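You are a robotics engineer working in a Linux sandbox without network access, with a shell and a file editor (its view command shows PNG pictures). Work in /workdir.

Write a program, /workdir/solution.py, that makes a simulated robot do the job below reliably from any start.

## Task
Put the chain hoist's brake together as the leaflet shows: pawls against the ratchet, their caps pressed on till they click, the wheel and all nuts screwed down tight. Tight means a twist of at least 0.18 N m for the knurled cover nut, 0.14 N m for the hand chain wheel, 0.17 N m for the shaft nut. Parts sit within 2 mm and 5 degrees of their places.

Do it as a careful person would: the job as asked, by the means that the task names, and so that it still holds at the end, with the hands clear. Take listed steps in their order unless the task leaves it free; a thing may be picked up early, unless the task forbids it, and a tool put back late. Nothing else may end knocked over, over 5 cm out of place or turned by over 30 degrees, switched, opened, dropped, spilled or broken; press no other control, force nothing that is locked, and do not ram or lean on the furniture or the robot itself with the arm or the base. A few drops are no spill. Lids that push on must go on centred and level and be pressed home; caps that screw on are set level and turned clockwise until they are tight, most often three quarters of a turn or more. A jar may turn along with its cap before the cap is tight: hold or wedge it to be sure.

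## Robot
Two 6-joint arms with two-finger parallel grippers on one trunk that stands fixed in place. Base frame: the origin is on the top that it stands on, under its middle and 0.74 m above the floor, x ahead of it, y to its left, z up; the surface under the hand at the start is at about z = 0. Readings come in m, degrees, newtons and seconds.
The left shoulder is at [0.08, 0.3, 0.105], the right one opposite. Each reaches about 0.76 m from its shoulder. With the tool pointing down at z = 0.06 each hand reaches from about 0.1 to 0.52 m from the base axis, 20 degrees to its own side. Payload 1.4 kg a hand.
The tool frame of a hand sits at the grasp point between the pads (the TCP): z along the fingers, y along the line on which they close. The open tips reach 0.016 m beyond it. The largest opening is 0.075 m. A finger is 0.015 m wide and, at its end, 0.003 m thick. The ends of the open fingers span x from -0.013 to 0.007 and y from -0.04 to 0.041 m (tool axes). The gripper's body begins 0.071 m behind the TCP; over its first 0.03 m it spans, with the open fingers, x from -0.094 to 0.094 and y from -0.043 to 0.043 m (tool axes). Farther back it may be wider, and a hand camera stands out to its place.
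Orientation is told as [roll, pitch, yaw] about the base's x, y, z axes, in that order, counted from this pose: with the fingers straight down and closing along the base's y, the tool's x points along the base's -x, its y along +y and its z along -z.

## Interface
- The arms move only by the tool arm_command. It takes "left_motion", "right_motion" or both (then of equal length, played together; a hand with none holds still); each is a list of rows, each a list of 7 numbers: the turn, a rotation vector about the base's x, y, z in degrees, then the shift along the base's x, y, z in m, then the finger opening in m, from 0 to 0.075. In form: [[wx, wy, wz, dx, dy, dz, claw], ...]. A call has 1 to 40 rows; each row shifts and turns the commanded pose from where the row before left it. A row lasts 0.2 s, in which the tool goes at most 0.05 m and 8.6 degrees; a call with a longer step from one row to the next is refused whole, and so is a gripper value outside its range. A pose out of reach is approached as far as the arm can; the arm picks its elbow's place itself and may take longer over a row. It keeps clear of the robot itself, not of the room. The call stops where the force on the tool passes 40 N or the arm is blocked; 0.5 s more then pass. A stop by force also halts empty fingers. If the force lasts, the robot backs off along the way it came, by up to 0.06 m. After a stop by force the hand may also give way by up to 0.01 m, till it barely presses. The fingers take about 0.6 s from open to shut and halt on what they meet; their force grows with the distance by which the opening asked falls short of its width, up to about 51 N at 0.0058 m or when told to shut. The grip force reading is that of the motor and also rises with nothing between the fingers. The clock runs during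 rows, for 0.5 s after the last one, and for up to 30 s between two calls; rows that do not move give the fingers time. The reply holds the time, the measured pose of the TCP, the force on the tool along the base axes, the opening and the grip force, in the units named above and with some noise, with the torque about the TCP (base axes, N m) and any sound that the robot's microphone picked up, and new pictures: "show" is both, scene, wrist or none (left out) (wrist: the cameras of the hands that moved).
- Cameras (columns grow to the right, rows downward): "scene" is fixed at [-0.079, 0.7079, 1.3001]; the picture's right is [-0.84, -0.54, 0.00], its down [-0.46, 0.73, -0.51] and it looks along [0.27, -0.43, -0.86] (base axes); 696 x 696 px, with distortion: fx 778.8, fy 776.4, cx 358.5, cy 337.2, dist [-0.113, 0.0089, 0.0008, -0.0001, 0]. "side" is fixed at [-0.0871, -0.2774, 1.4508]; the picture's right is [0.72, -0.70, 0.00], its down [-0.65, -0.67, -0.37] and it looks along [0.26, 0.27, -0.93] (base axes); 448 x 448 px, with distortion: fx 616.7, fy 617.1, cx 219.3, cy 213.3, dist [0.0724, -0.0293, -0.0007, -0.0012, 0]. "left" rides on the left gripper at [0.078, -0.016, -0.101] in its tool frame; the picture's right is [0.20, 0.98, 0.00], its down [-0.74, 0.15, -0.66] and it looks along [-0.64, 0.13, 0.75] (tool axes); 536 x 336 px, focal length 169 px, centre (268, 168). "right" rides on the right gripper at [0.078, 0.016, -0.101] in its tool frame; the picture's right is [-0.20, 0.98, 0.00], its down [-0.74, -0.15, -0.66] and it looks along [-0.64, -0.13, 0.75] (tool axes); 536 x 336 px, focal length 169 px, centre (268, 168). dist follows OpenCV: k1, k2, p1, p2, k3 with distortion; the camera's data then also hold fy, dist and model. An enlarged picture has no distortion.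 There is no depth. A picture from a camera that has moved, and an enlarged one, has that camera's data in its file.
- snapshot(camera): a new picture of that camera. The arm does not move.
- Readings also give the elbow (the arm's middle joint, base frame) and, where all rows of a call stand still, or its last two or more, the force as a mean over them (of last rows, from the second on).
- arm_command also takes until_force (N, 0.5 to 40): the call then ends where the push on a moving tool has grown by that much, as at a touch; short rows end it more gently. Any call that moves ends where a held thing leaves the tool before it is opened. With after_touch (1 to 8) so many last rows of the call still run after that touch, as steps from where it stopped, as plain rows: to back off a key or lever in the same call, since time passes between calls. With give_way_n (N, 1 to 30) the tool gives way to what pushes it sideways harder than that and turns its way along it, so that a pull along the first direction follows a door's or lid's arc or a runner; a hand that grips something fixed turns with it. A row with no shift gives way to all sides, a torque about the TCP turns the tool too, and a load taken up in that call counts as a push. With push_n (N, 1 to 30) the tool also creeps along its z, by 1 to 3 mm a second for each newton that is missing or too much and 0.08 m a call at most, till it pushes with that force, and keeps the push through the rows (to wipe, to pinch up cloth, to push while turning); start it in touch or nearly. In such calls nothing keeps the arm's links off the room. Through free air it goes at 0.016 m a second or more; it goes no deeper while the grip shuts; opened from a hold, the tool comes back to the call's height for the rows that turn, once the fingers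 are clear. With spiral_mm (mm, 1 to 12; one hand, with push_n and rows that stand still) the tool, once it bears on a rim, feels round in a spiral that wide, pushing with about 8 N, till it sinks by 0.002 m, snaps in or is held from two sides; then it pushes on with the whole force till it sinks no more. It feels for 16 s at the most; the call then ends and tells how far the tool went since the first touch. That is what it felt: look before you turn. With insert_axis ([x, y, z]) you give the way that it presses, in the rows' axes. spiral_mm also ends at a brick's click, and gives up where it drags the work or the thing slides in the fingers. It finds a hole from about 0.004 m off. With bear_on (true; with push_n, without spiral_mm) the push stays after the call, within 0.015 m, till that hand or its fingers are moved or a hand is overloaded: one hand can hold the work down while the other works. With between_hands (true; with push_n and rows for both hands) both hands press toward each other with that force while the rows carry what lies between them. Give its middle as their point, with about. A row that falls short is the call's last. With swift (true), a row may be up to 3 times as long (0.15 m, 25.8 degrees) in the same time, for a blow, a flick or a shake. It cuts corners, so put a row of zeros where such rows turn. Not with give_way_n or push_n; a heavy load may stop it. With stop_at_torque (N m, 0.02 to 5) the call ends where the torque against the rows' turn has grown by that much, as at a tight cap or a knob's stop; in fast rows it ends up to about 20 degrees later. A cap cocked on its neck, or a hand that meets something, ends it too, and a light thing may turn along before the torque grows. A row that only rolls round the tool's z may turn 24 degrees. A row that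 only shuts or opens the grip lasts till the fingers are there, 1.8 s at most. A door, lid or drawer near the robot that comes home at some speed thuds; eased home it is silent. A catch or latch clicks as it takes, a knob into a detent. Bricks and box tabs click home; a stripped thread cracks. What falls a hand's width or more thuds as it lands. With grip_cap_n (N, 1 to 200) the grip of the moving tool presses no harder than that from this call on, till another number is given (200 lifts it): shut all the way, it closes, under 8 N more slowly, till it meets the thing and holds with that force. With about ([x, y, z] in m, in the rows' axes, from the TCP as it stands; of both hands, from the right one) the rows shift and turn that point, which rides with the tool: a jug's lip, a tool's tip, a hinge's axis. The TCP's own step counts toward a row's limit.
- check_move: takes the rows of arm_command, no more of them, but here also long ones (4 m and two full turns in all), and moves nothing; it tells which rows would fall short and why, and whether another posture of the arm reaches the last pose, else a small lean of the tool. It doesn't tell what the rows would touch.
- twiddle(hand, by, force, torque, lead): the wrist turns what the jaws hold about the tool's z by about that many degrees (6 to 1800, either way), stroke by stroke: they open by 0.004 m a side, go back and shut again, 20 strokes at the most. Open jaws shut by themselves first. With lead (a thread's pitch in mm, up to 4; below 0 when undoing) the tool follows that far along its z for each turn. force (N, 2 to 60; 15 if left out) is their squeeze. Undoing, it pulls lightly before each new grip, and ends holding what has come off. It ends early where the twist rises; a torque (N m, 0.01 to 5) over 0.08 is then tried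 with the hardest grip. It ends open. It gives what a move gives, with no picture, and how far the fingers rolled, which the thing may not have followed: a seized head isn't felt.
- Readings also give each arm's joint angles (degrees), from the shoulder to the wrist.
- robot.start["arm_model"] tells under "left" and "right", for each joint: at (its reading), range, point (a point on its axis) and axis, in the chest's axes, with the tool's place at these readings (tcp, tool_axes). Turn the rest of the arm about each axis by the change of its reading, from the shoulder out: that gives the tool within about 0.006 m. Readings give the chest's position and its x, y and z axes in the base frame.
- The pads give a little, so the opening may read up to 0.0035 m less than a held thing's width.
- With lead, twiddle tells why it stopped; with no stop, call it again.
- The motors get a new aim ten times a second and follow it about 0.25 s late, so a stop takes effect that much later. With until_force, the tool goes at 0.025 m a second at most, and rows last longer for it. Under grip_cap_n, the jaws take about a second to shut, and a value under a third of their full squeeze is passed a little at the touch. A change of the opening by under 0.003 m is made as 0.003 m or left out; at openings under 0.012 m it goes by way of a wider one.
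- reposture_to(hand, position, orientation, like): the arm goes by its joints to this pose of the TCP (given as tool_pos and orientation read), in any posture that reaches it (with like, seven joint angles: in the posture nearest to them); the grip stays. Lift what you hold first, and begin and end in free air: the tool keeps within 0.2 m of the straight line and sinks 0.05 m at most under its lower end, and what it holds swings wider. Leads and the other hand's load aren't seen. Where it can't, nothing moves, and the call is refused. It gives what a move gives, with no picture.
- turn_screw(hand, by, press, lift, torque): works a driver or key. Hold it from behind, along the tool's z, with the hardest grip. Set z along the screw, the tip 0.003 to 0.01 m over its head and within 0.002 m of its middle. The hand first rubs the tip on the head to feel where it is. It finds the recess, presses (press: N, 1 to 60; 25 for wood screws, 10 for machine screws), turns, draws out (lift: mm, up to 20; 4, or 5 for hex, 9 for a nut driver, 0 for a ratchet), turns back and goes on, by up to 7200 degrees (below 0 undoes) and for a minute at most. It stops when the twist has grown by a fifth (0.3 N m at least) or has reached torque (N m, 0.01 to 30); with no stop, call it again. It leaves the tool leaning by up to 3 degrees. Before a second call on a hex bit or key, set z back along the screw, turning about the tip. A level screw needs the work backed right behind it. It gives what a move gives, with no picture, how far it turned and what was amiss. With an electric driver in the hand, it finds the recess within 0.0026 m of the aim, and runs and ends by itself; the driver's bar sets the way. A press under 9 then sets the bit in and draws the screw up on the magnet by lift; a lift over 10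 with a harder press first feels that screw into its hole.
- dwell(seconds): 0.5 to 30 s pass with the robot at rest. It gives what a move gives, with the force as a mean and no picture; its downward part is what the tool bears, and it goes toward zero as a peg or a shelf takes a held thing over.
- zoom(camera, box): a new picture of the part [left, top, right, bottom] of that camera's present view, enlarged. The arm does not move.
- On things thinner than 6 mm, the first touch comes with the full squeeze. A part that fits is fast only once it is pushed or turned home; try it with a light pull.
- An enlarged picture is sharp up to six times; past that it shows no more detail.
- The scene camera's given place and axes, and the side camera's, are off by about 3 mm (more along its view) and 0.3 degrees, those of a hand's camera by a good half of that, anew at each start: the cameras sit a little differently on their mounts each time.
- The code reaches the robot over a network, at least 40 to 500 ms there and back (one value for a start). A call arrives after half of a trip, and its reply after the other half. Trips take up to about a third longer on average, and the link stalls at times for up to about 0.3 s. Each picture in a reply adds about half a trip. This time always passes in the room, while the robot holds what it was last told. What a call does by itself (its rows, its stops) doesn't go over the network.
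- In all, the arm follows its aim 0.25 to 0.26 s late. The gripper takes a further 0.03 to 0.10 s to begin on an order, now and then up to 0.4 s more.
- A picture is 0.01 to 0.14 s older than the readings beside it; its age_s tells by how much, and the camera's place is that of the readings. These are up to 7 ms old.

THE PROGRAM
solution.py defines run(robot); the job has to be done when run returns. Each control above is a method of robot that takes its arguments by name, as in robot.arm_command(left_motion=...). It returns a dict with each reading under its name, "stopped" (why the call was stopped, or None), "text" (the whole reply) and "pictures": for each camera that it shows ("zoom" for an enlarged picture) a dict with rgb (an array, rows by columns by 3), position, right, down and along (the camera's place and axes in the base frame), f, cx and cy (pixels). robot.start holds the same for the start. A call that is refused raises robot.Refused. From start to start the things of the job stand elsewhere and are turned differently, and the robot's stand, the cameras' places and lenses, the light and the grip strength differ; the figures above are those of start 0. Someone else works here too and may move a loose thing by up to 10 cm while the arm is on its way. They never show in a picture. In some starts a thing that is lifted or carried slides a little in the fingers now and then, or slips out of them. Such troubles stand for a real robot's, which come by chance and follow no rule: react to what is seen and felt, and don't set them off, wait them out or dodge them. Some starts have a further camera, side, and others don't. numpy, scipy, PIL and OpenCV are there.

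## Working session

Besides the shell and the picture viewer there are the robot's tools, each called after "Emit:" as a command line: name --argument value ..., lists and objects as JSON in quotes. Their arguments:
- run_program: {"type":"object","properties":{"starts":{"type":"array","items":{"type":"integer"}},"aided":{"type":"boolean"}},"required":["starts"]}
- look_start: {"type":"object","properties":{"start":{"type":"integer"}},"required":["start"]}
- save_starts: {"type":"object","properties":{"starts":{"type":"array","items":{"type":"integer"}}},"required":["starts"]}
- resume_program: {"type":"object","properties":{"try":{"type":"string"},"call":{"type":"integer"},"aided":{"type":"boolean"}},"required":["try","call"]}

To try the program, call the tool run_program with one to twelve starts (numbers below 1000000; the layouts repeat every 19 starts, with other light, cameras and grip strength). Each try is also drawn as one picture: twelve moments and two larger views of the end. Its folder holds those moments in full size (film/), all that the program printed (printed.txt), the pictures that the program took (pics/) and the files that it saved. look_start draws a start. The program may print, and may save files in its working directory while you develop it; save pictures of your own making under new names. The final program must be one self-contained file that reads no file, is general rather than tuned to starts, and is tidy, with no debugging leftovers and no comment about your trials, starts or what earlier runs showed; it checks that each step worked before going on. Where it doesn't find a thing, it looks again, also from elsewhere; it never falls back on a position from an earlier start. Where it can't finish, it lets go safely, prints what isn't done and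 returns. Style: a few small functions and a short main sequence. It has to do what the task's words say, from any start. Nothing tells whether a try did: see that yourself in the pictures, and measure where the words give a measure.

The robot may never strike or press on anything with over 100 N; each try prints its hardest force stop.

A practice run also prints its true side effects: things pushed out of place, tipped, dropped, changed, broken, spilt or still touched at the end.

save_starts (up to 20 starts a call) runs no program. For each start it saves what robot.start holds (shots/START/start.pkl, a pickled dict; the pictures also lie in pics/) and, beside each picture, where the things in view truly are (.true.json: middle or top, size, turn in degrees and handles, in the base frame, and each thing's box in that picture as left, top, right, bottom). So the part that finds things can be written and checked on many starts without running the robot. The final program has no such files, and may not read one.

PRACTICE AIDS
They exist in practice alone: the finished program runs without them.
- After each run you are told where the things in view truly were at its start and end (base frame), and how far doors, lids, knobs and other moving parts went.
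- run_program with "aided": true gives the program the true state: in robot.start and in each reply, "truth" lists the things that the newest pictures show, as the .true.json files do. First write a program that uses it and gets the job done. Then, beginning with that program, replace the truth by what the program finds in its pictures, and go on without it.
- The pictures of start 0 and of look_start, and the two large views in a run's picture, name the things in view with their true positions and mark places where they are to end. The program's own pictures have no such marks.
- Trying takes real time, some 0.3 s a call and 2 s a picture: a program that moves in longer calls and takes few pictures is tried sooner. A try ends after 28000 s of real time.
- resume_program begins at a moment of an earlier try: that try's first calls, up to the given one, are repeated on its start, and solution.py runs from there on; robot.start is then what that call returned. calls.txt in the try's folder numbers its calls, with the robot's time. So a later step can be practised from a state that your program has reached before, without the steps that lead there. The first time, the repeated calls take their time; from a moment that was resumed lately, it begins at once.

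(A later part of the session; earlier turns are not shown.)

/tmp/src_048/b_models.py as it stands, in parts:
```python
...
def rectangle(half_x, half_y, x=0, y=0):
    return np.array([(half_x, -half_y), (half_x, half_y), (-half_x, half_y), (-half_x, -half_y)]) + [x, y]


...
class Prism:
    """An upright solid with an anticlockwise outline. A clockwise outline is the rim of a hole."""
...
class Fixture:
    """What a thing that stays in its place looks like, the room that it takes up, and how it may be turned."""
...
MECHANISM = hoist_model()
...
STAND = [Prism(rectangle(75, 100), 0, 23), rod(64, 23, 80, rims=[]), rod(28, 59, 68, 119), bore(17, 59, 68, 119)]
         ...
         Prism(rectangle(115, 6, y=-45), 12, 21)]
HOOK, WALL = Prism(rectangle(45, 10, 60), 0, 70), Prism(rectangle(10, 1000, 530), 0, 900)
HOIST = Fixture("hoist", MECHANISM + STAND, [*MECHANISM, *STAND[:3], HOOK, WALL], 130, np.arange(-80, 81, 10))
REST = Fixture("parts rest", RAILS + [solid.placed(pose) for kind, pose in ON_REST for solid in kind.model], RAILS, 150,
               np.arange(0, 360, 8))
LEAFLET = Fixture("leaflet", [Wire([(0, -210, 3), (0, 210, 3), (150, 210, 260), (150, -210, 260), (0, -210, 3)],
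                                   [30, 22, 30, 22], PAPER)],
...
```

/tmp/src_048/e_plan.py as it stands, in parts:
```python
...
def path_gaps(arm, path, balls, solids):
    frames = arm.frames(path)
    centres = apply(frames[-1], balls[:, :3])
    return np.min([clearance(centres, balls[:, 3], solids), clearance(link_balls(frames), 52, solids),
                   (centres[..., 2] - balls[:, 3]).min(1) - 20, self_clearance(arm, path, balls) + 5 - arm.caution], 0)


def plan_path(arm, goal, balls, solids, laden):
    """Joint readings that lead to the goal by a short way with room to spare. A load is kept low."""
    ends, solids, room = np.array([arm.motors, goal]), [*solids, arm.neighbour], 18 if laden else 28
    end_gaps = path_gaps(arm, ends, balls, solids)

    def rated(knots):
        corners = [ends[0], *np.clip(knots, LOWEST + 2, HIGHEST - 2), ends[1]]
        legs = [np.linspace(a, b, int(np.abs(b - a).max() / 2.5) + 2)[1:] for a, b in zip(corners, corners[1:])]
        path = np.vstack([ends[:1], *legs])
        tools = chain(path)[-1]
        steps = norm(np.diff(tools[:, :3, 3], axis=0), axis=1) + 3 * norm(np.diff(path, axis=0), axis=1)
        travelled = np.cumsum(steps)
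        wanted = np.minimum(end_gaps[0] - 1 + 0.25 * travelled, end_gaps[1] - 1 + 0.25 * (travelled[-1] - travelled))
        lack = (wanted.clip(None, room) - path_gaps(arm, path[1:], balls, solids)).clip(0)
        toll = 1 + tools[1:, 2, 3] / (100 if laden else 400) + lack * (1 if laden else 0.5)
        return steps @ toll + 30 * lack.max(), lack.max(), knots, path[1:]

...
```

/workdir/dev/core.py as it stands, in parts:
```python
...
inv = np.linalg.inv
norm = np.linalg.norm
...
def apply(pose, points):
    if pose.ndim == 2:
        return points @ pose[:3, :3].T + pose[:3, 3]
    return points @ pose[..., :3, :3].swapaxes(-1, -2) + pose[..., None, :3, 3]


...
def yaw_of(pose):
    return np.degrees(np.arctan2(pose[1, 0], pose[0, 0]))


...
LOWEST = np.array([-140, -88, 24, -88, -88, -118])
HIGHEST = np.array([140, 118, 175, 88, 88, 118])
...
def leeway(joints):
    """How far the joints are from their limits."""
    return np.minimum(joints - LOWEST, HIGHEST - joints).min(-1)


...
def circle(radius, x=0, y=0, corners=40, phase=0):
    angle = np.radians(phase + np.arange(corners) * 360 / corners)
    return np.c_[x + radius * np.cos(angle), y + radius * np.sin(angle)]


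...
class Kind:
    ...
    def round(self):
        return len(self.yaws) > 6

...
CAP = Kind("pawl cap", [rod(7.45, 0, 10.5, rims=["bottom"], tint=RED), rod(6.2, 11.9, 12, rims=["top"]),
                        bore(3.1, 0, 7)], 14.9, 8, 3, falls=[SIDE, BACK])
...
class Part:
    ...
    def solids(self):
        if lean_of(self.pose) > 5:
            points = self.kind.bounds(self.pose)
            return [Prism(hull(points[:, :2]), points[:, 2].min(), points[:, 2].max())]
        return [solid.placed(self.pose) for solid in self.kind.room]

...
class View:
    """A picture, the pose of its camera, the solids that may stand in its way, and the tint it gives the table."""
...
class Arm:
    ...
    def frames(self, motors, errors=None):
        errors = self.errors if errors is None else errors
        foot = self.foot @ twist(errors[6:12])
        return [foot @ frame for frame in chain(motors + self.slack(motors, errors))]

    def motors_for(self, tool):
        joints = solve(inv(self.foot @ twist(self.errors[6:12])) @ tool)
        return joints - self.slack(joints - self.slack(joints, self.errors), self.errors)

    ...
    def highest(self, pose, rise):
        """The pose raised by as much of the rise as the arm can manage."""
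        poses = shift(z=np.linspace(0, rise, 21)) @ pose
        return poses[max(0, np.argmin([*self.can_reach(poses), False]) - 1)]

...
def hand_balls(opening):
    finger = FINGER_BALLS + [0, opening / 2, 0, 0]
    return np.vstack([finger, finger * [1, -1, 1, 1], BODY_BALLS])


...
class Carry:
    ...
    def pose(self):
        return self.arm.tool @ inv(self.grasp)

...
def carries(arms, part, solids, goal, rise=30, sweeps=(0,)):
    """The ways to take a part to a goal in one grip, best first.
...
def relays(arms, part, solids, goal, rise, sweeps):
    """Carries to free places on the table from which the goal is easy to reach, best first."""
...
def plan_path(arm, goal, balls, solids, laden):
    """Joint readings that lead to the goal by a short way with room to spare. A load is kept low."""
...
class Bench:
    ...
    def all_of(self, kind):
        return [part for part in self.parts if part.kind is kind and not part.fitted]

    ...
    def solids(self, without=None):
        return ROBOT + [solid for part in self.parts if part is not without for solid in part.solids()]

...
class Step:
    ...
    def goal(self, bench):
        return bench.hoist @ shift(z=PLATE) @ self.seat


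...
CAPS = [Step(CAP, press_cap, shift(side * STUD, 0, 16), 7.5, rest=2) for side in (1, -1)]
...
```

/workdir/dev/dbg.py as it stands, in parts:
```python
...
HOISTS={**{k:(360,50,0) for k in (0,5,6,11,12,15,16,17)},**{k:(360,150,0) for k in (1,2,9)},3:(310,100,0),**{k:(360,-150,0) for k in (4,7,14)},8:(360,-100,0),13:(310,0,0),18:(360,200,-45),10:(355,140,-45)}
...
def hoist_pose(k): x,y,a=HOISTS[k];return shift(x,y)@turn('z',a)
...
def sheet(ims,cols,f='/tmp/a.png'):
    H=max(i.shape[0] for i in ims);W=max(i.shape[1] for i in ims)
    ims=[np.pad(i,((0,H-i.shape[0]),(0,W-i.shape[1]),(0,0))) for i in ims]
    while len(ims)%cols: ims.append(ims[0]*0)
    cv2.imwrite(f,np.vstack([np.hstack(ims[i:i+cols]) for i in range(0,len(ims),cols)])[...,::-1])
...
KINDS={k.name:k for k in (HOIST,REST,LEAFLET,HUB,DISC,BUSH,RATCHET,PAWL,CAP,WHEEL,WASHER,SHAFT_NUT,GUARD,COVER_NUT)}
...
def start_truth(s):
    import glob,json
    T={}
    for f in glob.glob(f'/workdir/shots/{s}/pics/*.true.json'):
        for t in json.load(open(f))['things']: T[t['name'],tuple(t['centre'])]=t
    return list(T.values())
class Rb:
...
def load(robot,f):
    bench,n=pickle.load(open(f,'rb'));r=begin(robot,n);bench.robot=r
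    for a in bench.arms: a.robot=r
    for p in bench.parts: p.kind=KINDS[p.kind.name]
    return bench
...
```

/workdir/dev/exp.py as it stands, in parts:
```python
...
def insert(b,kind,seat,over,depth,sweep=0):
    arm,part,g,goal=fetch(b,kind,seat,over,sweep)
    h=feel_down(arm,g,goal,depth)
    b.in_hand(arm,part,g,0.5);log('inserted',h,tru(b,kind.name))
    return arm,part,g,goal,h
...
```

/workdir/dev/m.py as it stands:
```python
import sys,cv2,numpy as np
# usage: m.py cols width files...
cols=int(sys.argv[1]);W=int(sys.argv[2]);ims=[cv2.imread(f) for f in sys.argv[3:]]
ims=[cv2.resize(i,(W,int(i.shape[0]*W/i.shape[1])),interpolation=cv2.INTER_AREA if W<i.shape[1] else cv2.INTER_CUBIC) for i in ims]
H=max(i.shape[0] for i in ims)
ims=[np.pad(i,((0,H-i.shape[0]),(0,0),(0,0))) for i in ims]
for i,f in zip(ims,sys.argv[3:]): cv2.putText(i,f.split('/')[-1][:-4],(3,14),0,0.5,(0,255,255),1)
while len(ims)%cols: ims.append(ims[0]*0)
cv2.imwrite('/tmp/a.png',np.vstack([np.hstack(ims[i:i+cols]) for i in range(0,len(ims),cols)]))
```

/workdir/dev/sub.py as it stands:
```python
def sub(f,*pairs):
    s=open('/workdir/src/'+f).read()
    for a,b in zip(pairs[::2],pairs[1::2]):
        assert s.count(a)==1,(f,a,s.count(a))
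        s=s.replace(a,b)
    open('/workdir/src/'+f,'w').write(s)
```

```bash
cd /workdir; grep -E "^(39[5-9]|40[0-2]) " runs/049_start322/moves.txt | cut -c1-260
cat > /tmp/p322.py <<'E'
import sys; sys.path.insert(0,'/workdir/dev')
from dbg import *
import core
b,n=pickle.load(open('/workdir/runs/049_start322/ck_7.pkl','rb'))
arm=b.arms[1];print(arm.motors)
step=CAPS[1];part=b.all_of(CAP)[0];print(part.pose[:3,3])
ways=carries(b.arms,part,b.solids(part),step.goal(b),step.rise,step.sweeps)
rel=relays(b.arms,part,b.solids(part),step.goal(b),step.rise,step.sweeps)
for w in ways[:8]+rel[:8]:
    tool=w.arm.highest(part.pose@w.grasp,50)
    q=w.arm.motors_for(tool)
    print(w.arm.side,round(w.cost,1),q)
    if w.arm is arm:
      for s in range(3):
        try: path=plan_path(arm,q,hand_balls(75),b.solids(),False)
        except Trouble as e: print(e);continue
        fr=arm.frames(path)
        print('    swing',path[:,0].min().round(),path[:,0].max().round(),'lift',path[:,1].min().round(),'elbow min x,y',fr[1][:,0,3].min().round(),fr[1][:,1,3].min().round(),'tool min x',fr[-1][:,0,3].min().round(),'max z',fr[-1][:,2,3].max().round(),'leeway',leeway(path).min().round(1))
E
OMP_NUM_THREADS=1 python3 /tmp/p322.py
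```

```text
396 554.2 l 21 [-27.8, 19.6, 107.1, -312.9, 476.6, -19.8] 75.0 {} -> [81.1, 647.0, 148.5] F [-0.5, -4.9, -1.9] M [0.06, -0.02, 0.0] w 74.9 0.1 
398 562.2 r 31 [13.5, -12.5, 166.5, -96.2, 555.0, -70.3] 44.9 {} -> [-6.0, -88.9, 73.4] F [0.9, 0.5, 1.8] M [-0.1, -0.02, 0.05] w 45.0 0.0 
400 563.9 r 1 [0.4, 0.4, -0.2, -5.5, 7.2, -23.9] 26.9 {} -> [-9.5, -80.7, 50.5] F [-0.8, -1.3, 1.6] M [-0.04, -0.04, -0.02] w 26.9 0.0 
401 564.7 r 1 [-0.0, 0.3, 0.4, 0.3, 0.1, 1.1] 26.9 {} -> [-8.8, -79.9, 51.4] F [-1.9, 1.0, 0.8] M [-0.04, -0.04, -0.03] w 26.9 0.0 
402 565.9 r 3 [0.0, -0.3, -0.4, -0.5, 0.0, -9.2] 26.9 {} -> [-9.7, -80.1, 42.7] F [0.1, 1.3, 2.5] M [-0.01, -0.01, 0.03] w 26.9 0.1 
[-85.86  13.13  84.61  69.29   1.26  -5.41]Traceback (most recent call last):
  File "/tmp/p322.py", line 6, in <module>
    step=CAPS[1];part=b.all_of(CAP)[0];print(part.pose[:3,3])
                      ~~~~~~~~~~~~~^^^
IndexError: list index out of range
```

```bash
cd /workdir; for k in 5 6 7 8; do python3 - <<E
import sys; sys.path.insert(0,'/workdir/dev')
from dbg import *
b,n=pickle.load(open('/workdir/runs/049_start322/ck_$k.pkl','rb'))
print($k,n,[(p.kind.name,p.fitted) for p in b.parts if 'cap' in p.kind.name], [p.kind is CAP for p in b.parts if 'cap' in p.kind.name])
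E
done; sed -n 90,130p dev/dbg.py
```

```text
5 445 [('pawl cap', True), ('pawl cap', True)] [False, False]
6 448 [('pawl cap', True), ('pawl cap', True)] [False, False]
7 394 [('pawl cap', True), ('pawl cap', False)] [False, False]
8 441 [('pawl cap', True), ('pawl cap', True)] [False, False]
    pickle.dump((bench,SPY.n),open(f'ck_{name}.pkl','wb'));print('CHECKPOINT',name,SPY.n,file=CALLS)
    bench.robot=r;bench.first_views=fv
    for a in bench.arms: a.robot=r
def load(robot,f):
    bench,n=pickle.load(open(f,'rb'));r=begin(robot,n);bench.robot=r
    for a in bench.arms: a.robot=r
    for p in bench.parts: p.kind=KINDS[p.kind.name]
    return bench
def aided_bench(robot):
    b=Bench(begin(robot));b.pics=robot.start['pictures'];b.hoist=hoist_pose(layout());TT=robot.start['truth']
    b.parts=[Part(KINDS[t['name']],truth_pose(t)) for t in TT if t['name'] in KINDS]
    b.fixtures=[x.placed(b.hoist) for x in HOIST+HOIST_STAND+HOIST_ROOM]+[x.placed(truth_pose(t)) for t in TT if 'rest' in t['name'] for x in REST]
    for a in b.arms: log('fingers',a.find_fingers())
    return b

def tiles(b,cam='scene',n=3):
    p=b.pics[cam];H,W=p['rgb'].shape[:2];out=[]
    for i in range(n):
        for j in range(n):
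            x0,y0=j*W*0.7/(n-1),i*H*0.7/(n-1)
            out.append(b.robot.zoom(camera=cam,box=[int(x0),int(y0),int(x0+0.3*W),int(y0+0.3*H)])['pictures']['zoom'])
    return out
def by_truth(b,part):
    for a in b.arms[:1]: b.robot.snapshot(camera='scene')
    others=[p for p in b.parts if p.kind is part.kind and p is not part]
    c=[t for t in SPY.truth if t['name']==part.kind.name and all(norm(truth_pose(t)[:2,3]-p.pose[:2,3])>10 or abs(truth_pose(t)[2,3]-p.pose[2,3])>5 for p in others)]
    log('by_truth',c)
    if c: part.pose=truth_pose(c[0])
def tru(b,name):
    return [(t['centre'],t['yaw'],t['tilt'],t['foot_top_z']) for t in SPY.truth or [] if t['name']==name and norm(np.array(t['centre'][:2])*1e3-b.hoist[:2,3])<100]
```

```bash
cd /workdir; sed -i "s/^arm=b.arms\[1\]/for p in b.parts: p.kind=KINDS[p.kind.name]\narm=b.arms[1]/" /tmp/p322.py; OMP_NUM_THREADS=1 python3 /tmp/p322.py; python3 - <<'E'
import pickle
s=pickle.load(open('/workdir/shots/18/start.pkl','rb'))
print(s['arm_model']['right'])
E
```

```text
[-85.86  13.13  84.61  69.29   1.26  -5.41]
[  8.34 -77.47   0.  ]
left 6.1 [-99.18  24.49  84.04  58.37  -1.58  -1.32]
right 7.8 [121.46 -37.06 147.82  35.36 -30.75 -46.56]
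    swing -83.0 121.0 lift -86.0 elbow min x,y -111.0 -536.0 tool min x 6.0 max z 226.0 leeway 2.0
    swing -84.0 121.0 lift -65.0 elbow min x,y -132.0 -511.0 tool min x 6.0 max z 229.0 leeway 18.5
    swing -83.0 121.0 lift -69.0 elbow min x,y -128.0 -518.0 tool min x -20.0 max z 239.0 leeway 2.0
left 7.9 [ -87.59   29.13   80.99   75.63  -41.07 -106.28]
left 7.9 [-87.4   23.62  89.01  64.9  -41.85 -93.4 ]
right 8.2 [124.67 -30.67 143.9   41.26 -37.08 -60.78]
    swing -83.0 125.0 lift -69.0 elbow min x,y -122.0 -515.0 tool min x 1.0 max z 264.0 leeway 15.3
    swing -84.0 125.0 lift -65.0 elbow min x,y -90.0 -504.0 tool min x 5.0 max z 182.0 leeway 15.3
    swing -84.0 125.0 lift -72.0 elbow min x,y -126.0 -520.0 tool min x 5.0 max z 235.0 leeway 5.4
left 8.4 [-99.1   35.12  68.76  72.99  -1.83  -1.54]
right 8.7 [126.57 -23.67 139.2   48.68 -41.05 -75.55]
    swing -83.0 127.0 lift -55.0 elbow min x,y -110.0 -488.0 tool min x 4.0 max z 205.0 leeway 4.4
    swing -83.0 127.0 lift -56.0 elbow min x,y -83.0 -485.0 tool min x 4.0 max z 176.0 leeway 8.3
    swing -83.0 129.0 lift -63.0 elbow min x,y -77.0 -491.0 tool min x -1.0 max z 194.0 leeway 2.0
left 9.0 [-89.57  22.96  88.5   64.43 -36.83 -90.68]
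right 6.4 [111.13 -33.47 143.1   37.93 -14.35 -31.45]
    swing -84.0 111.0 lift -55.0 elbow min x,y -37.0 -491.0 tool min x 8.0 max z 167.0 leeway 15.9
    swing -84.0 111.0 lift -68.0 elbow min x,y -94.0 -519.0 tool min x 8.0 max z 169.0 leeway 14.4
    swing -84.0 111.0 lift -36.0 elbow min x,y 2.0 -429.0 tool min x 8.0 max z 190.0 leeway 13.3
right 6.4 [111.13 -33.47 143.1   37.93 -14.35 -31.45]
    swing -83.0 111.0 lift -52.0 elbow min x,y -123.0 -478.0 tool min x 8.0 max z 189.0 leeway 13.8
    swing -83.0 111.0 lift -59.0 elbow min x,y -112.0 -501.0 tool min x 8.0 max z 193.0 leeway 14.7
    swing -83.0 111.0 lift -47.0 elbow min x,y -5.0 -463.0 tool min x 2.0 max z 176.0 leeway 8.4
right 6.4 [111.13 -33.47 143.1   37.93 -14.35 -31.45]
    swing -84.0 111.0 lift -55.0 elbow min x,y -115.0 -491.0 tool min x 8.0 max z 222.0 leeway 18.9
    swing -83.0 111.0 lift -50.0 elbow min x,y -63.0 -476.0 tool min x 8.0 max z 174.0 leeway 4.0
    swing -84.0 111.0 lift -60.0 elbow min x,y -146.0 -467.0 tool min x 8.0 max z 196.0 leeway 8.6
right 6.5 [111.13 -33.47 143.1   37.93 -14.35 -31.45]
    swing -83.0 111.0 lift -53.0 elbow min x,y -69.0 -485.0 tool min x -1.0 max z 156.0 leeway 2.0
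    swing -84.0 111.0 lift -50.0 elbow min x,y -38.0 -477.0 tool min x 8.0 max z 163.0 leeway 18.4
    swing -84.0 111.0 lift -35.0 elbow min x,y -9.0 -420.0 tool min x 6.0 max z 162.0 leeway 2.0
right 6.5 [111.13 -33.47 143.1   37.93 -14.35 -31.45]
    swing -84.0 111.0 lift -48.0 elbow min x,y -112.0 -455.0 tool min x 8.0 max z 169.0 leeway 4.4
    swing -84.0 111.0 lift -33.0 elbow min x,y 7.0 -415.0 tool min x 8.0 max z 145.0 leeway 6.6
    swing -83.0 111.0 lift -46.0 elbow min x,y -76.0 -464.0 tool min x 8.0 max z 194.0 leeway 18.8
right 6.5 [111.13 -33.47 143.1   37.93 -14.35 -31.45]
    swing -84.0 111.0 lift -58.0 elbow min x,y -143.0 -499.0 tool min x 6.0 max z 221.0 leeway 12.0
    swing -85.0 111.0 lift -60.0 elbow min x,y -130.0 -455.0 tool min x 8.0 max z 206.0 leeway 2.0
    swing -83.0 111.0 lift -48.0 elbow min x,y -114.0 -456.0 tool min x 8.0 max z 197.0 leeway 13.1
right 6.5 [111.13 -33.47 143.1   37.93 -14.35 -31.45]
    swing -84.0 111.0 lift -49.0 elbow min x,y -76.0 -473.0 tool min x -1.0 max z 203.0 leeway 2.0
    swing -84.0 111.0 lift -46.0 elbow min x,y -29.0 -459.0 tool min x 8.0 max z 165.0 leeway 17.0
    swing -84.0 111.0 lift -59.0 elbow min x,y -142.0 -470.0 tool min x -1.0 max z 211.0 leeway 13.6
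right 6.5 [111.13 -33.47 143.1   37.93 -14.35 -31.45]
    swing -84.0 111.0 lift -42.0 elbow min x,y -57.0 -449.0 tool min x 8.0 max z 233.0 leeway 18.9
    swing -84.0 111.0 lift -58.0 elbow min x,y -140.0 -492.0 tool min x 8.0 max z 190.0 leeway 2.2
    swing -84.0 111.0 lift -48.0 elbow min x,y -104.0 -469.0 tool min x 8.0 max z 193.0 leeway 19.3
{'at': [0.19, 24.87, 0.0, 72.76, 82.07, 89.85, 0.58], 'range': [[-148.0, 173.0], [-88.0, 118.0], [0.0, 0.0], [2.0, 175.0], [-88.0, 88.0], [2.0, 178.0], [-118.0, 118.0]], 'point': [[0.06, -0.3, -0.0409], [0.08, -0.2999, 0.0], [0.08, -0.2999, 0.0], [0.191, -0.2995, 0.2396], [0.4418, -0.2987, 0.2665], [0.4817, -0.2986, 0.1927], [0.4424, -0.2986, 0.1572]], 'axis': [[0.0, 0.0, 1.0], [-0.0033, 1.0, 0.0], [0.0, 0.0, 0.0], [-0.0033, 1.0, 0.0], [-0.0033, 1.0, 0.0], [-1.0, -0.0033, -0.0051], [0.0051, 0.0027, -1.0]], 'slides': [False, False, False, False, False, False, False], 'tcp': [0.3991, -0.298, 0.0259], 'tool_axes': [[-1.0, 0.0068, -0.0051], [0.0068, 1.0, 0.0027], [0.0051, 0.0027, -1.0]]}
```

```bash
cd /workdir; ls shots | tr '\n' ' '; cat > /tmp/nb.py <<'E'
import sys; sys.path.insert(0,'/workdir/dev')
from dbg import *
import os
for s in sorted(map(int,os.listdir('/workdir/shots'))):
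    T=start_truth(s);H=hoist_pose(s%19)
    out=[]
    for t in T:
        if t['name'] not in KINDS or t['name']=='leaflet':
            c=np.array(t['centre'])*1e3;h=apply(inv(H),c)
            d=min(norm(c[:2]-[60,300]),norm(c[:2]-[60,-300]))
            out.append((t['name'],c.round().tolist(),'h',h[:2].round().tolist(),round(t['yaw']-yaw_of(H)),'size',t.get('size'),'d',round(d)))
    print(s,s%19,HOISTS[s%19])
    for o in out: print('    ',*o)
E
OMP_NUM_THREADS=1 python3 /tmp/nb.py | head -120
```

```text
0 1 10 11 12 13 14 15 16 17 18 2 3 4 5 6 7 8 9 0 0 (360, 50, 0)
     brake parts rest [348.0, 354.0, 11.0] h [-12.0, 304.0] -123 size [0.25, 0.17, 0.021] d 293
1 1 (360, 150, 0)
     brake parts rest [246.0, 391.0, 11.0] h [-114.0, 241.0] -81 size [0.25, 0.17, 0.021] d 207
2 2 (360, 150, 0)
     brake parts rest [260.0, 410.0, 11.0] h [-100.0, 260.0] -83 size [0.25, 0.17, 0.021] d 228
3 3 (310, 100, 0)
     brake parts rest [297.0, 374.0, 11.0] h [-13.0, 274.0] -101 size [0.25, 0.17, 0.021] d 248
4 4 (360, -150, 0)
     brake parts rest [245.0, 118.0, 11.0] h [-115.0, 268.0] -65 size [0.25, 0.17, 0.021] d 260
5 5 (360, 50, 0)
     brake parts rest [377.0, 333.0, 11.0] h [17.0, 283.0] -94 size [0.25, 0.17, 0.021] d 319
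6 6 (360, 50, 0)
     brake parts rest [287.0, 363.0, 11.0] h [-73.0, 313.0] -87 size [0.25, 0.17, 0.021] d 236
7 7 (360, -150, 0)
     brake parts rest [213.0, 119.0, 11.0] h [-147.0, 269.0] -94 size [0.25, 0.17, 0.021] d 237
8 8 (360, -100, 0)
     brake parts rest [317.0, 218.0, 11.0] h [-43.0, 318.0] -73 size [0.25, 0.17, 0.021] d 270
9 9 (360, 150, 0)
     brake parts rest [388.0, 481.0, 11.0] h [28.0, 331.0] -106 size [0.25, 0.17, 0.021] d 375
10 10 (355, 140, -45)
     brake parts rest [437.0, 388.0, 11.0] h [-117.0, 233.0] -81 size [0.25, 0.17, 0.021] d 387
11 11 (360, 50, 0)
     brake parts rest [348.0, 367.0, 11.0] h [-12.0, 317.0] -81 size [0.25, 0.17, 0.021] d 296
12 12 (360, 50, 0)
     brake parts rest [312.0, 341.0, 11.0] h [-48.0, 291.0] -69 size [0.25, 0.17, 0.021] d 255
13 13 (310, 0, 0)
     brake parts rest [297.0, 274.0, 11.0] h [-13.0, 274.0] -68 size [0.25, 0.17, 0.021] d 238
14 14 (360, -150, 0)
     brake parts rest [339.0, 144.0, 11.0] h [-21.0, 294.0] -109 size [0.25, 0.17, 0.021] d 320
15 15 (360, 50, 0)
     brake parts rest [416.0, 358.0, 11.0] h [56.0, 308.0] -90 size [0.25, 0.17, 0.021] d 361
16 16 (360, 50, 0)
     brake parts rest [322.0, 308.0, 11.0] h [-38.0, 258.0] -75 size [0.25, 0.17, 0.021] d 262
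17 17 (360, 50, 0)
     brake parts rest [323.0, 355.0, 11.0] h [-37.0, 305.0] -68 size [0.25, 0.17, 0.021] d 269
18 18 (360, 200, -45)
     brake parts rest [455.0, 500.0, 11.0] h [-145.0, 279.0] -117 size [0.25, 0.17, 0.021] d 443
```

```bash
cd /workdir; python3 dev/m.py 5 400 $(for k in $(seq 0 18); do echo shots/$k/pics/000_scene.png; done) 2>&1 | tail -2; ls shots/10/pics; grep -h -o "[a-z ]* leaflet middle \[[^]]*\]" -r runs/*/printed.txt 2>/dev/null | head
```

```text
000_left.json
000_left.png
000_left.true.json
000_right.json
000_right.png
000_right.true.json
000_scene.json
000_scene.png
000_scene.true.json
000_side.json
000_side.png
000_side.true.json
```

View /tmp/a.png

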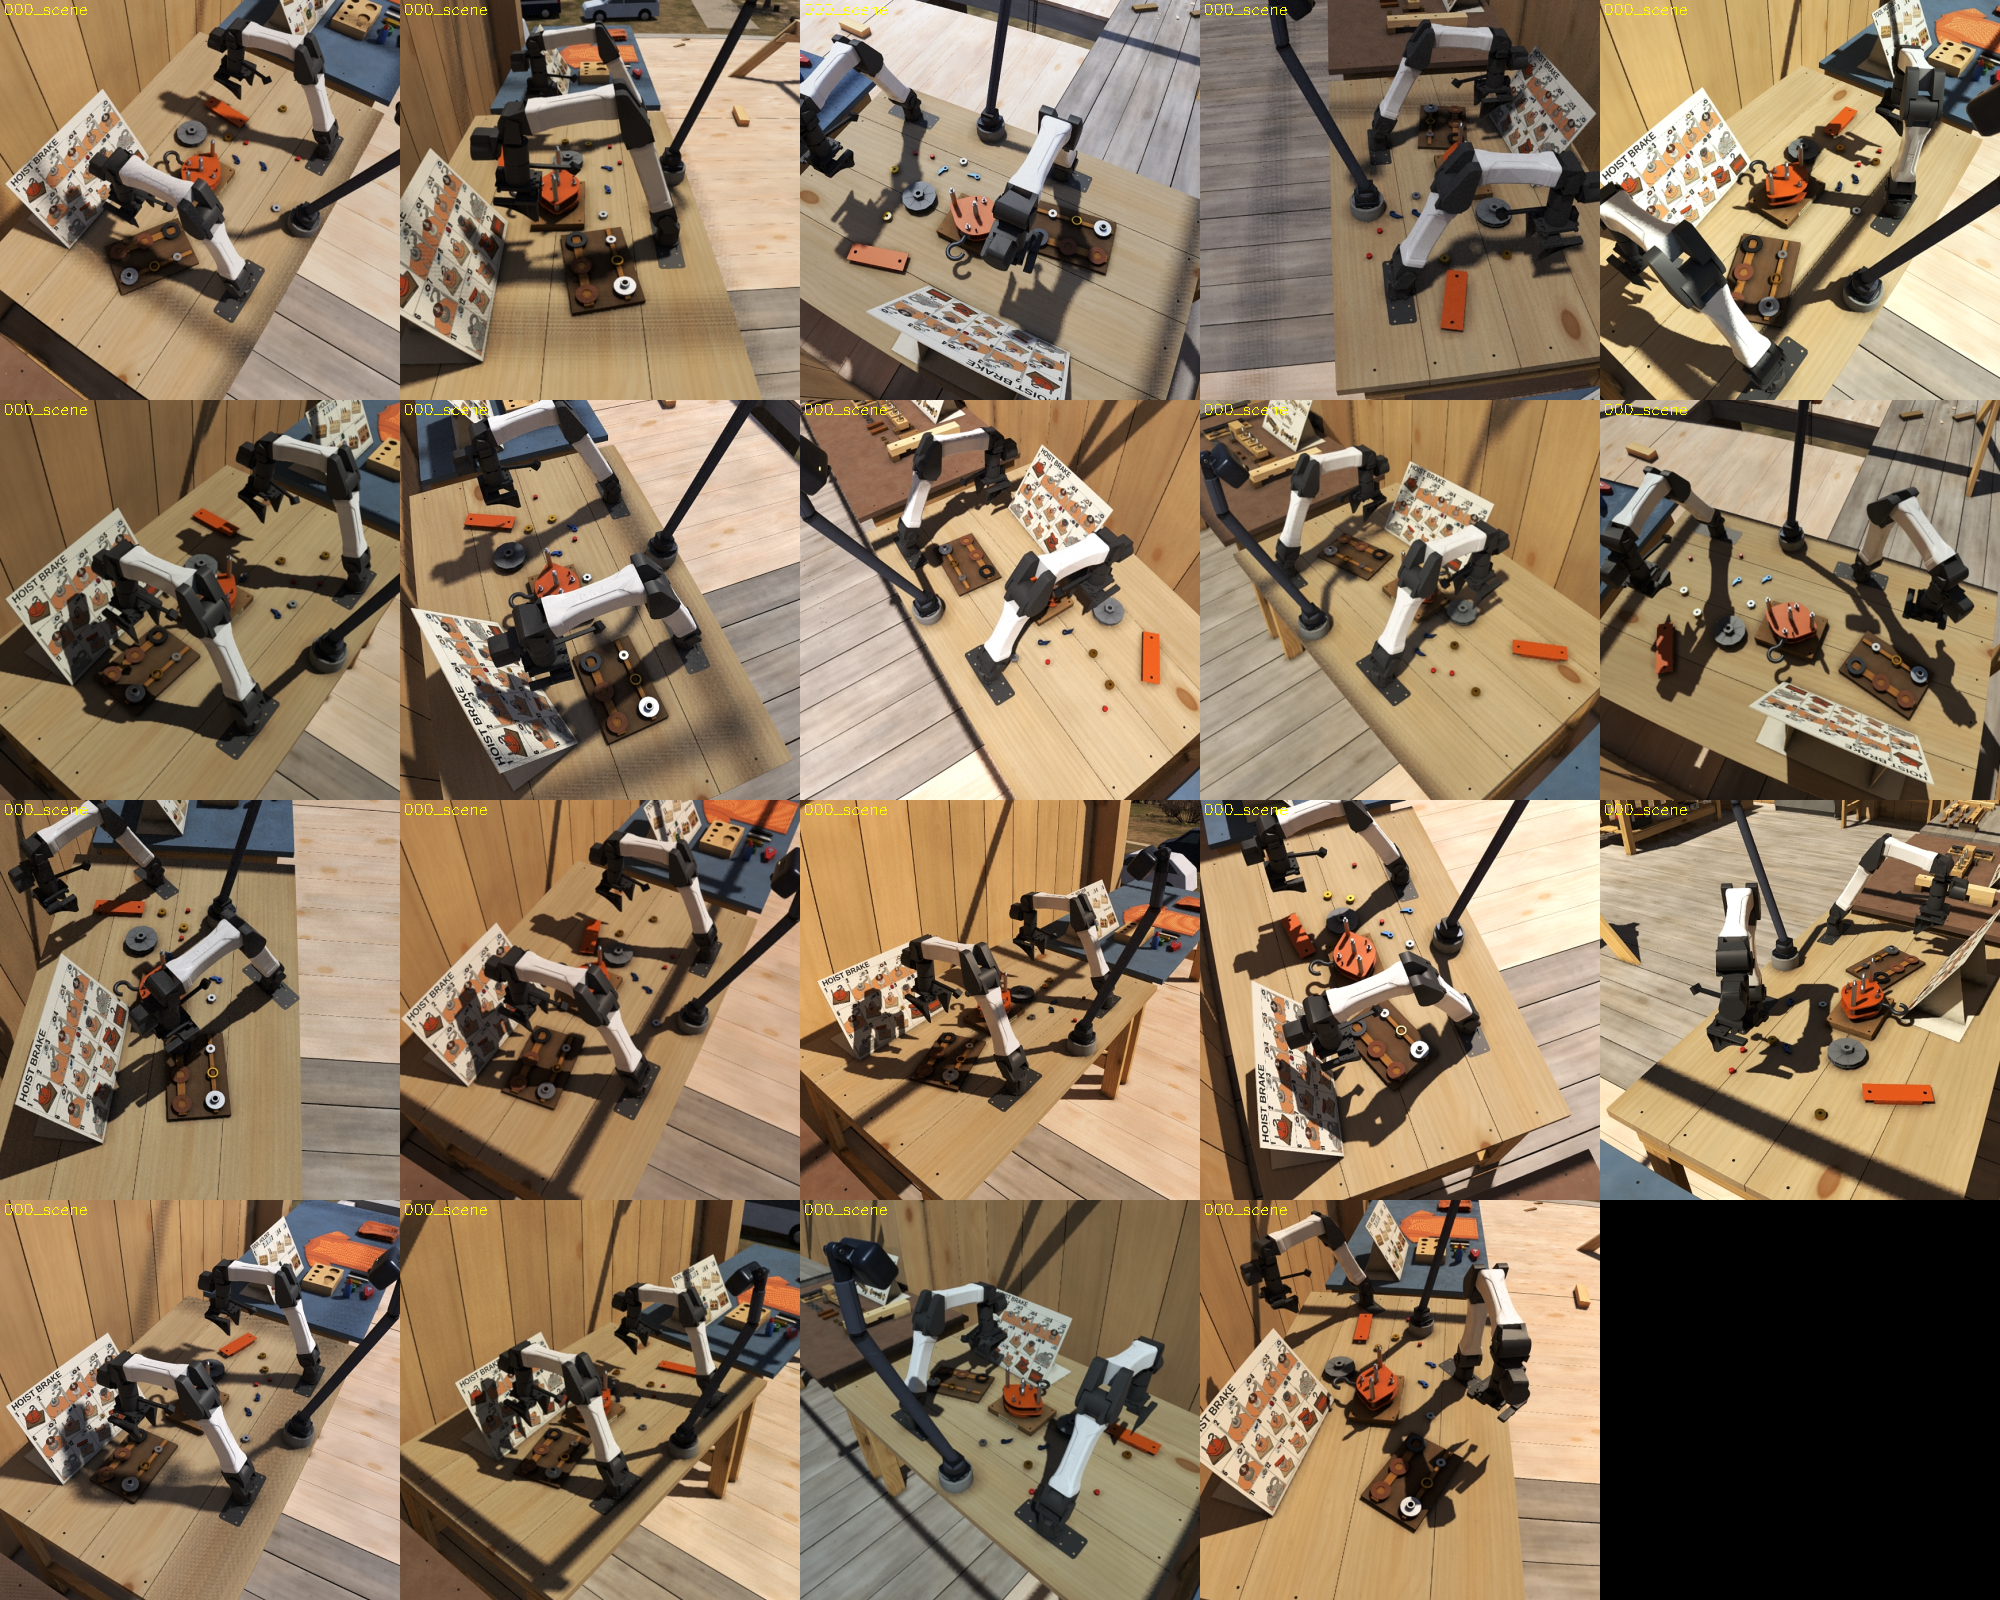

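```bash
cd /workdir; cat > /tmp/nb2.py <<'E'
import sys; sys.path.insert(0,'/workdir/dev')
from dbg import *
ims=[]
for s in (18,11,8,17):
    p=Rb(s).start['pictures']['scene'];v=View(p);im=np.ascontiguousarray(p['rgb']).copy();H=hoist_pose(s)
    def px(P):
        c=apply(inv(v.pose),apply(H,np.array(P,float)))
        uv,_=cv2.projectPoints(c.reshape(-1,1,3),np.zeros(3),np.zeros(3),np.array([[p['f'],0,p['cx']],[0,p.get('fy',p['f']),p['cy']],[0,0,1]]),np.array(p['dist'],float))
        return uv.reshape(-1,2)
    for x in range(-300,501,100):
        for y in [*range(-1200,-599,100),*range(600,1301,100)]:
            u,w=px([[x,y,0]])[0]
            if 0<u<im.shape[1] and 0<w<im.shape[0]:
                cv2.circle(im,(int(u),int(w)),2,(0,255,0),-1)
                if x%200==0 and y%200==0: cv2.putText(im,f'{x//100},{y//100}',(int(u)+2,int(w)),0,0.4,(255,0,255),1)
    ims.append(cv2.resize(im[:400],None,fx=1.4,fy=1.4))
sheet(ims,2)
E
OMP_NUM_THREADS=1 python3 /tmp/nb2.py
```

```text
(no output)
```

View /tmp/a.png

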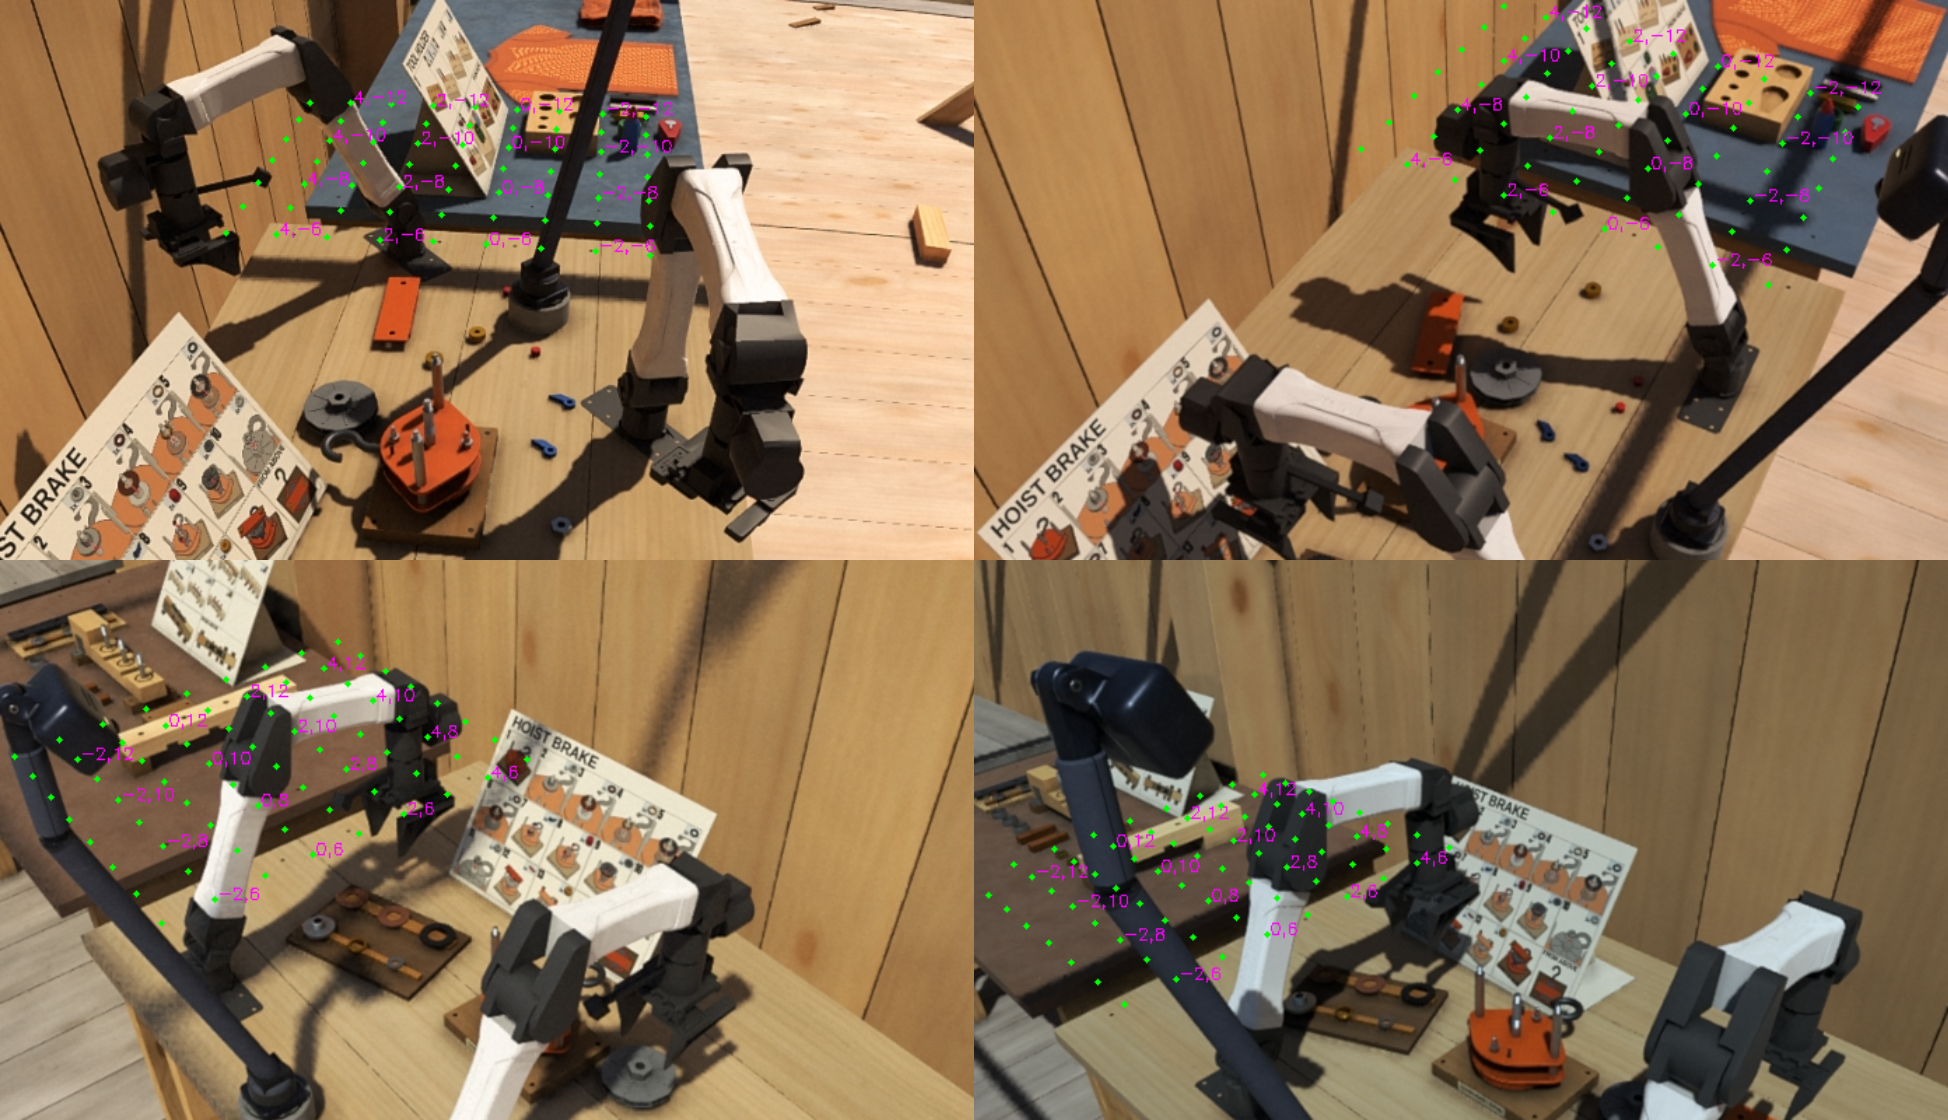

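```bash
cd /workdir; python3 - <<'E'
import sys; sys.path.insert(0,'/workdir/dev')
from sub import sub
sub('b_models.py','''HOOK, WALL = Prism(rectangle(45, 10, 60), 0, 70), Prism(rectangle(10, 1000, 530), 0, 900)
HOIST = Fixture("hoist", MECHANISM + STAND, [*MECHANISM, *STAND[:3], HOOK, WALL], 130, np.arange(-80, 81, 10))
''','''HOOK, WALL = Prism(rectangle(45, 10, 60), 0, 70), Prism(rectangle(10, 1000, 530), 0, 900)
NEXT_BENCH_THINGS = Prism(rectangle(105, 250, 135, -1020), 0, 260)
HOIST = Fixture("hoist", MECHANISM + STAND, [*MECHANISM, *STAND[:3], HOOK, WALL, NEXT_BENCH_THINGS], 130,
                np.arange(-80, 81, 10))
''')
sub('e_plan.py','''    """Joint readings that lead to the goal by a short way with room to spare. A load is kept low."""
    ends, solids, room = np.array([arm.motors, goal]), [*solids, arm.neighbour], 18 if laden else 28
    end_gaps = path_gaps(arm, ends, balls, solids)
''','''    """Joint readings that lead to the goal by a short way with room to spare. A load is kept low, and the elbow
    does not swing far back."""
    ends, solids, room = np.array([arm.motors, goal]), [*solids, arm.neighbour], 18 if laden else 28
    end_gaps = path_gaps(arm, ends, balls, solids)
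    lowest = np.minimum(LOWEST + [2, 48, 2, 2, 2, 2], ends.min(0) - [0, 5, 0, 0, 0, 0]).clip(LOWEST + 2)
''','np.clip(knots, LOWEST + 2, HIGHEST - 2)','np.clip(knots, lowest, HIGHEST - 2)')
E
python3 dev/build.py; OMP_NUM_THREADS=1 python3 /tmp/p322.py 2>&1 | head -30
```

```text
[-85.86  13.13  84.61  69.29   1.26  -5.41]
[  8.34 -77.47   0.  ]
left 6.1 [-99.18  24.49  84.04  58.37  -1.58  -1.32]
right 7.8 [121.46 -37.06 147.82  35.36 -30.75 -46.56]
    swing -84.0 121.0 lift -42.0 elbow min x,y -94.0 -451.0 tool min x 5.0 max z 240.0 leeway 18.5
    swing -84.0 121.0 lift -42.0 elbow min x,y 17.0 -447.0 tool min x -30.0 max z 202.0 leeway 18.5
    swing -84.0 121.0 lift -42.0 elbow min x,y -45.0 -442.0 tool min x 6.0 max z 237.0 leeway 18.5
left 7.9 [ -87.59   29.13   80.99   75.63  -41.07 -106.28]
left 7.9 [-87.4   23.62  89.01  64.9  -41.85 -93.4 ]
right 8.2 [124.67 -30.67 143.9   41.26 -37.08 -60.78]
    swing -83.0 125.0 lift -40.0 elbow min x,y -73.0 -443.0 tool min x 5.0 max z 217.0 leeway 2.0
    swing -84.0 125.0 lift -40.0 elbow min x,y -28.0 -427.0 tool min x 5.0 max z 191.0 leeway 15.3
    swing -84.0 126.0 lift -40.0 elbow min x,y -63.0 -436.0 tool min x 5.0 max z 221.0 leeway 2.0
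left 8.4 [-99.1   35.12  68.76  72.99  -1.83  -1.54]
right 8.7 [126.57 -23.67 139.2   48.68 -41.05 -75.55]
    swing -83.0 130.0 lift -40.0 elbow min x,y -24.0 -426.0 tool min x -1.0 max z 161.0 leeway 2.0
    swing -83.0 127.0 lift -40.0 elbow min x,y -16.0 -434.0 tool min x 4.0 max z 149.0 leeway 6.7
    swing -85.0 131.0 lift -40.0 elbow min x,y -81.0 -443.0 tool min x 4.0 max z 230.0 leeway 3.6
left 9.0 [-89.57  22.96  88.5   64.43 -36.83 -90.68]
right 6.4 [111.13 -33.47 143.1   37.93 -14.35 -31.45]
    swing -84.0 111.0 lift -40.0 elbow min x,y -68.0 -443.0 tool min x -4.0 max z 231.0 leeway 15.3
    swing -85.0 111.0 lift -40.0 elbow min x,y -42.0 -441.0 tool min x -6.0 max z 138.0 leeway 5.5
    swing -84.0 111.0 lift -40.0 elbow min x,y -0.0 -443.0 tool min x 8.0 max z 139.0 leeway 2.0
right 6.4 [111.13 -33.47 143.1   37.93 -14.35 -31.45]
    swing -83.0 111.0 lift -40.0 elbow min x,y -84.0 -443.0 tool min x 8.0 max z 173.0 leeway 5.1
    swing -84.0 111.0 lift -40.0 elbow min x,y -84.0 -444.0 tool min x 8.0 max z 244.0 leeway 6.8
    swing -84.0 111.0 lift -40.0 elbow min x,y -65.0 -443.0 tool min x 8.0 max z 189.0 leeway 7.8
right 6.4 [111.13 -33.47 143.1   37.93 -14.35 -31.45]
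    swing -85.0 111.0 lift -40.0 elbow min x,y -10.0 -441.0 tool min x 8.0 max z 162.0 leeway 18.2
    swing -84.0 111.0 lift -40.0 elbow min x,y -9.0 -437.0 tool min x -2.0 max z 222.0 leeway 5.2
```

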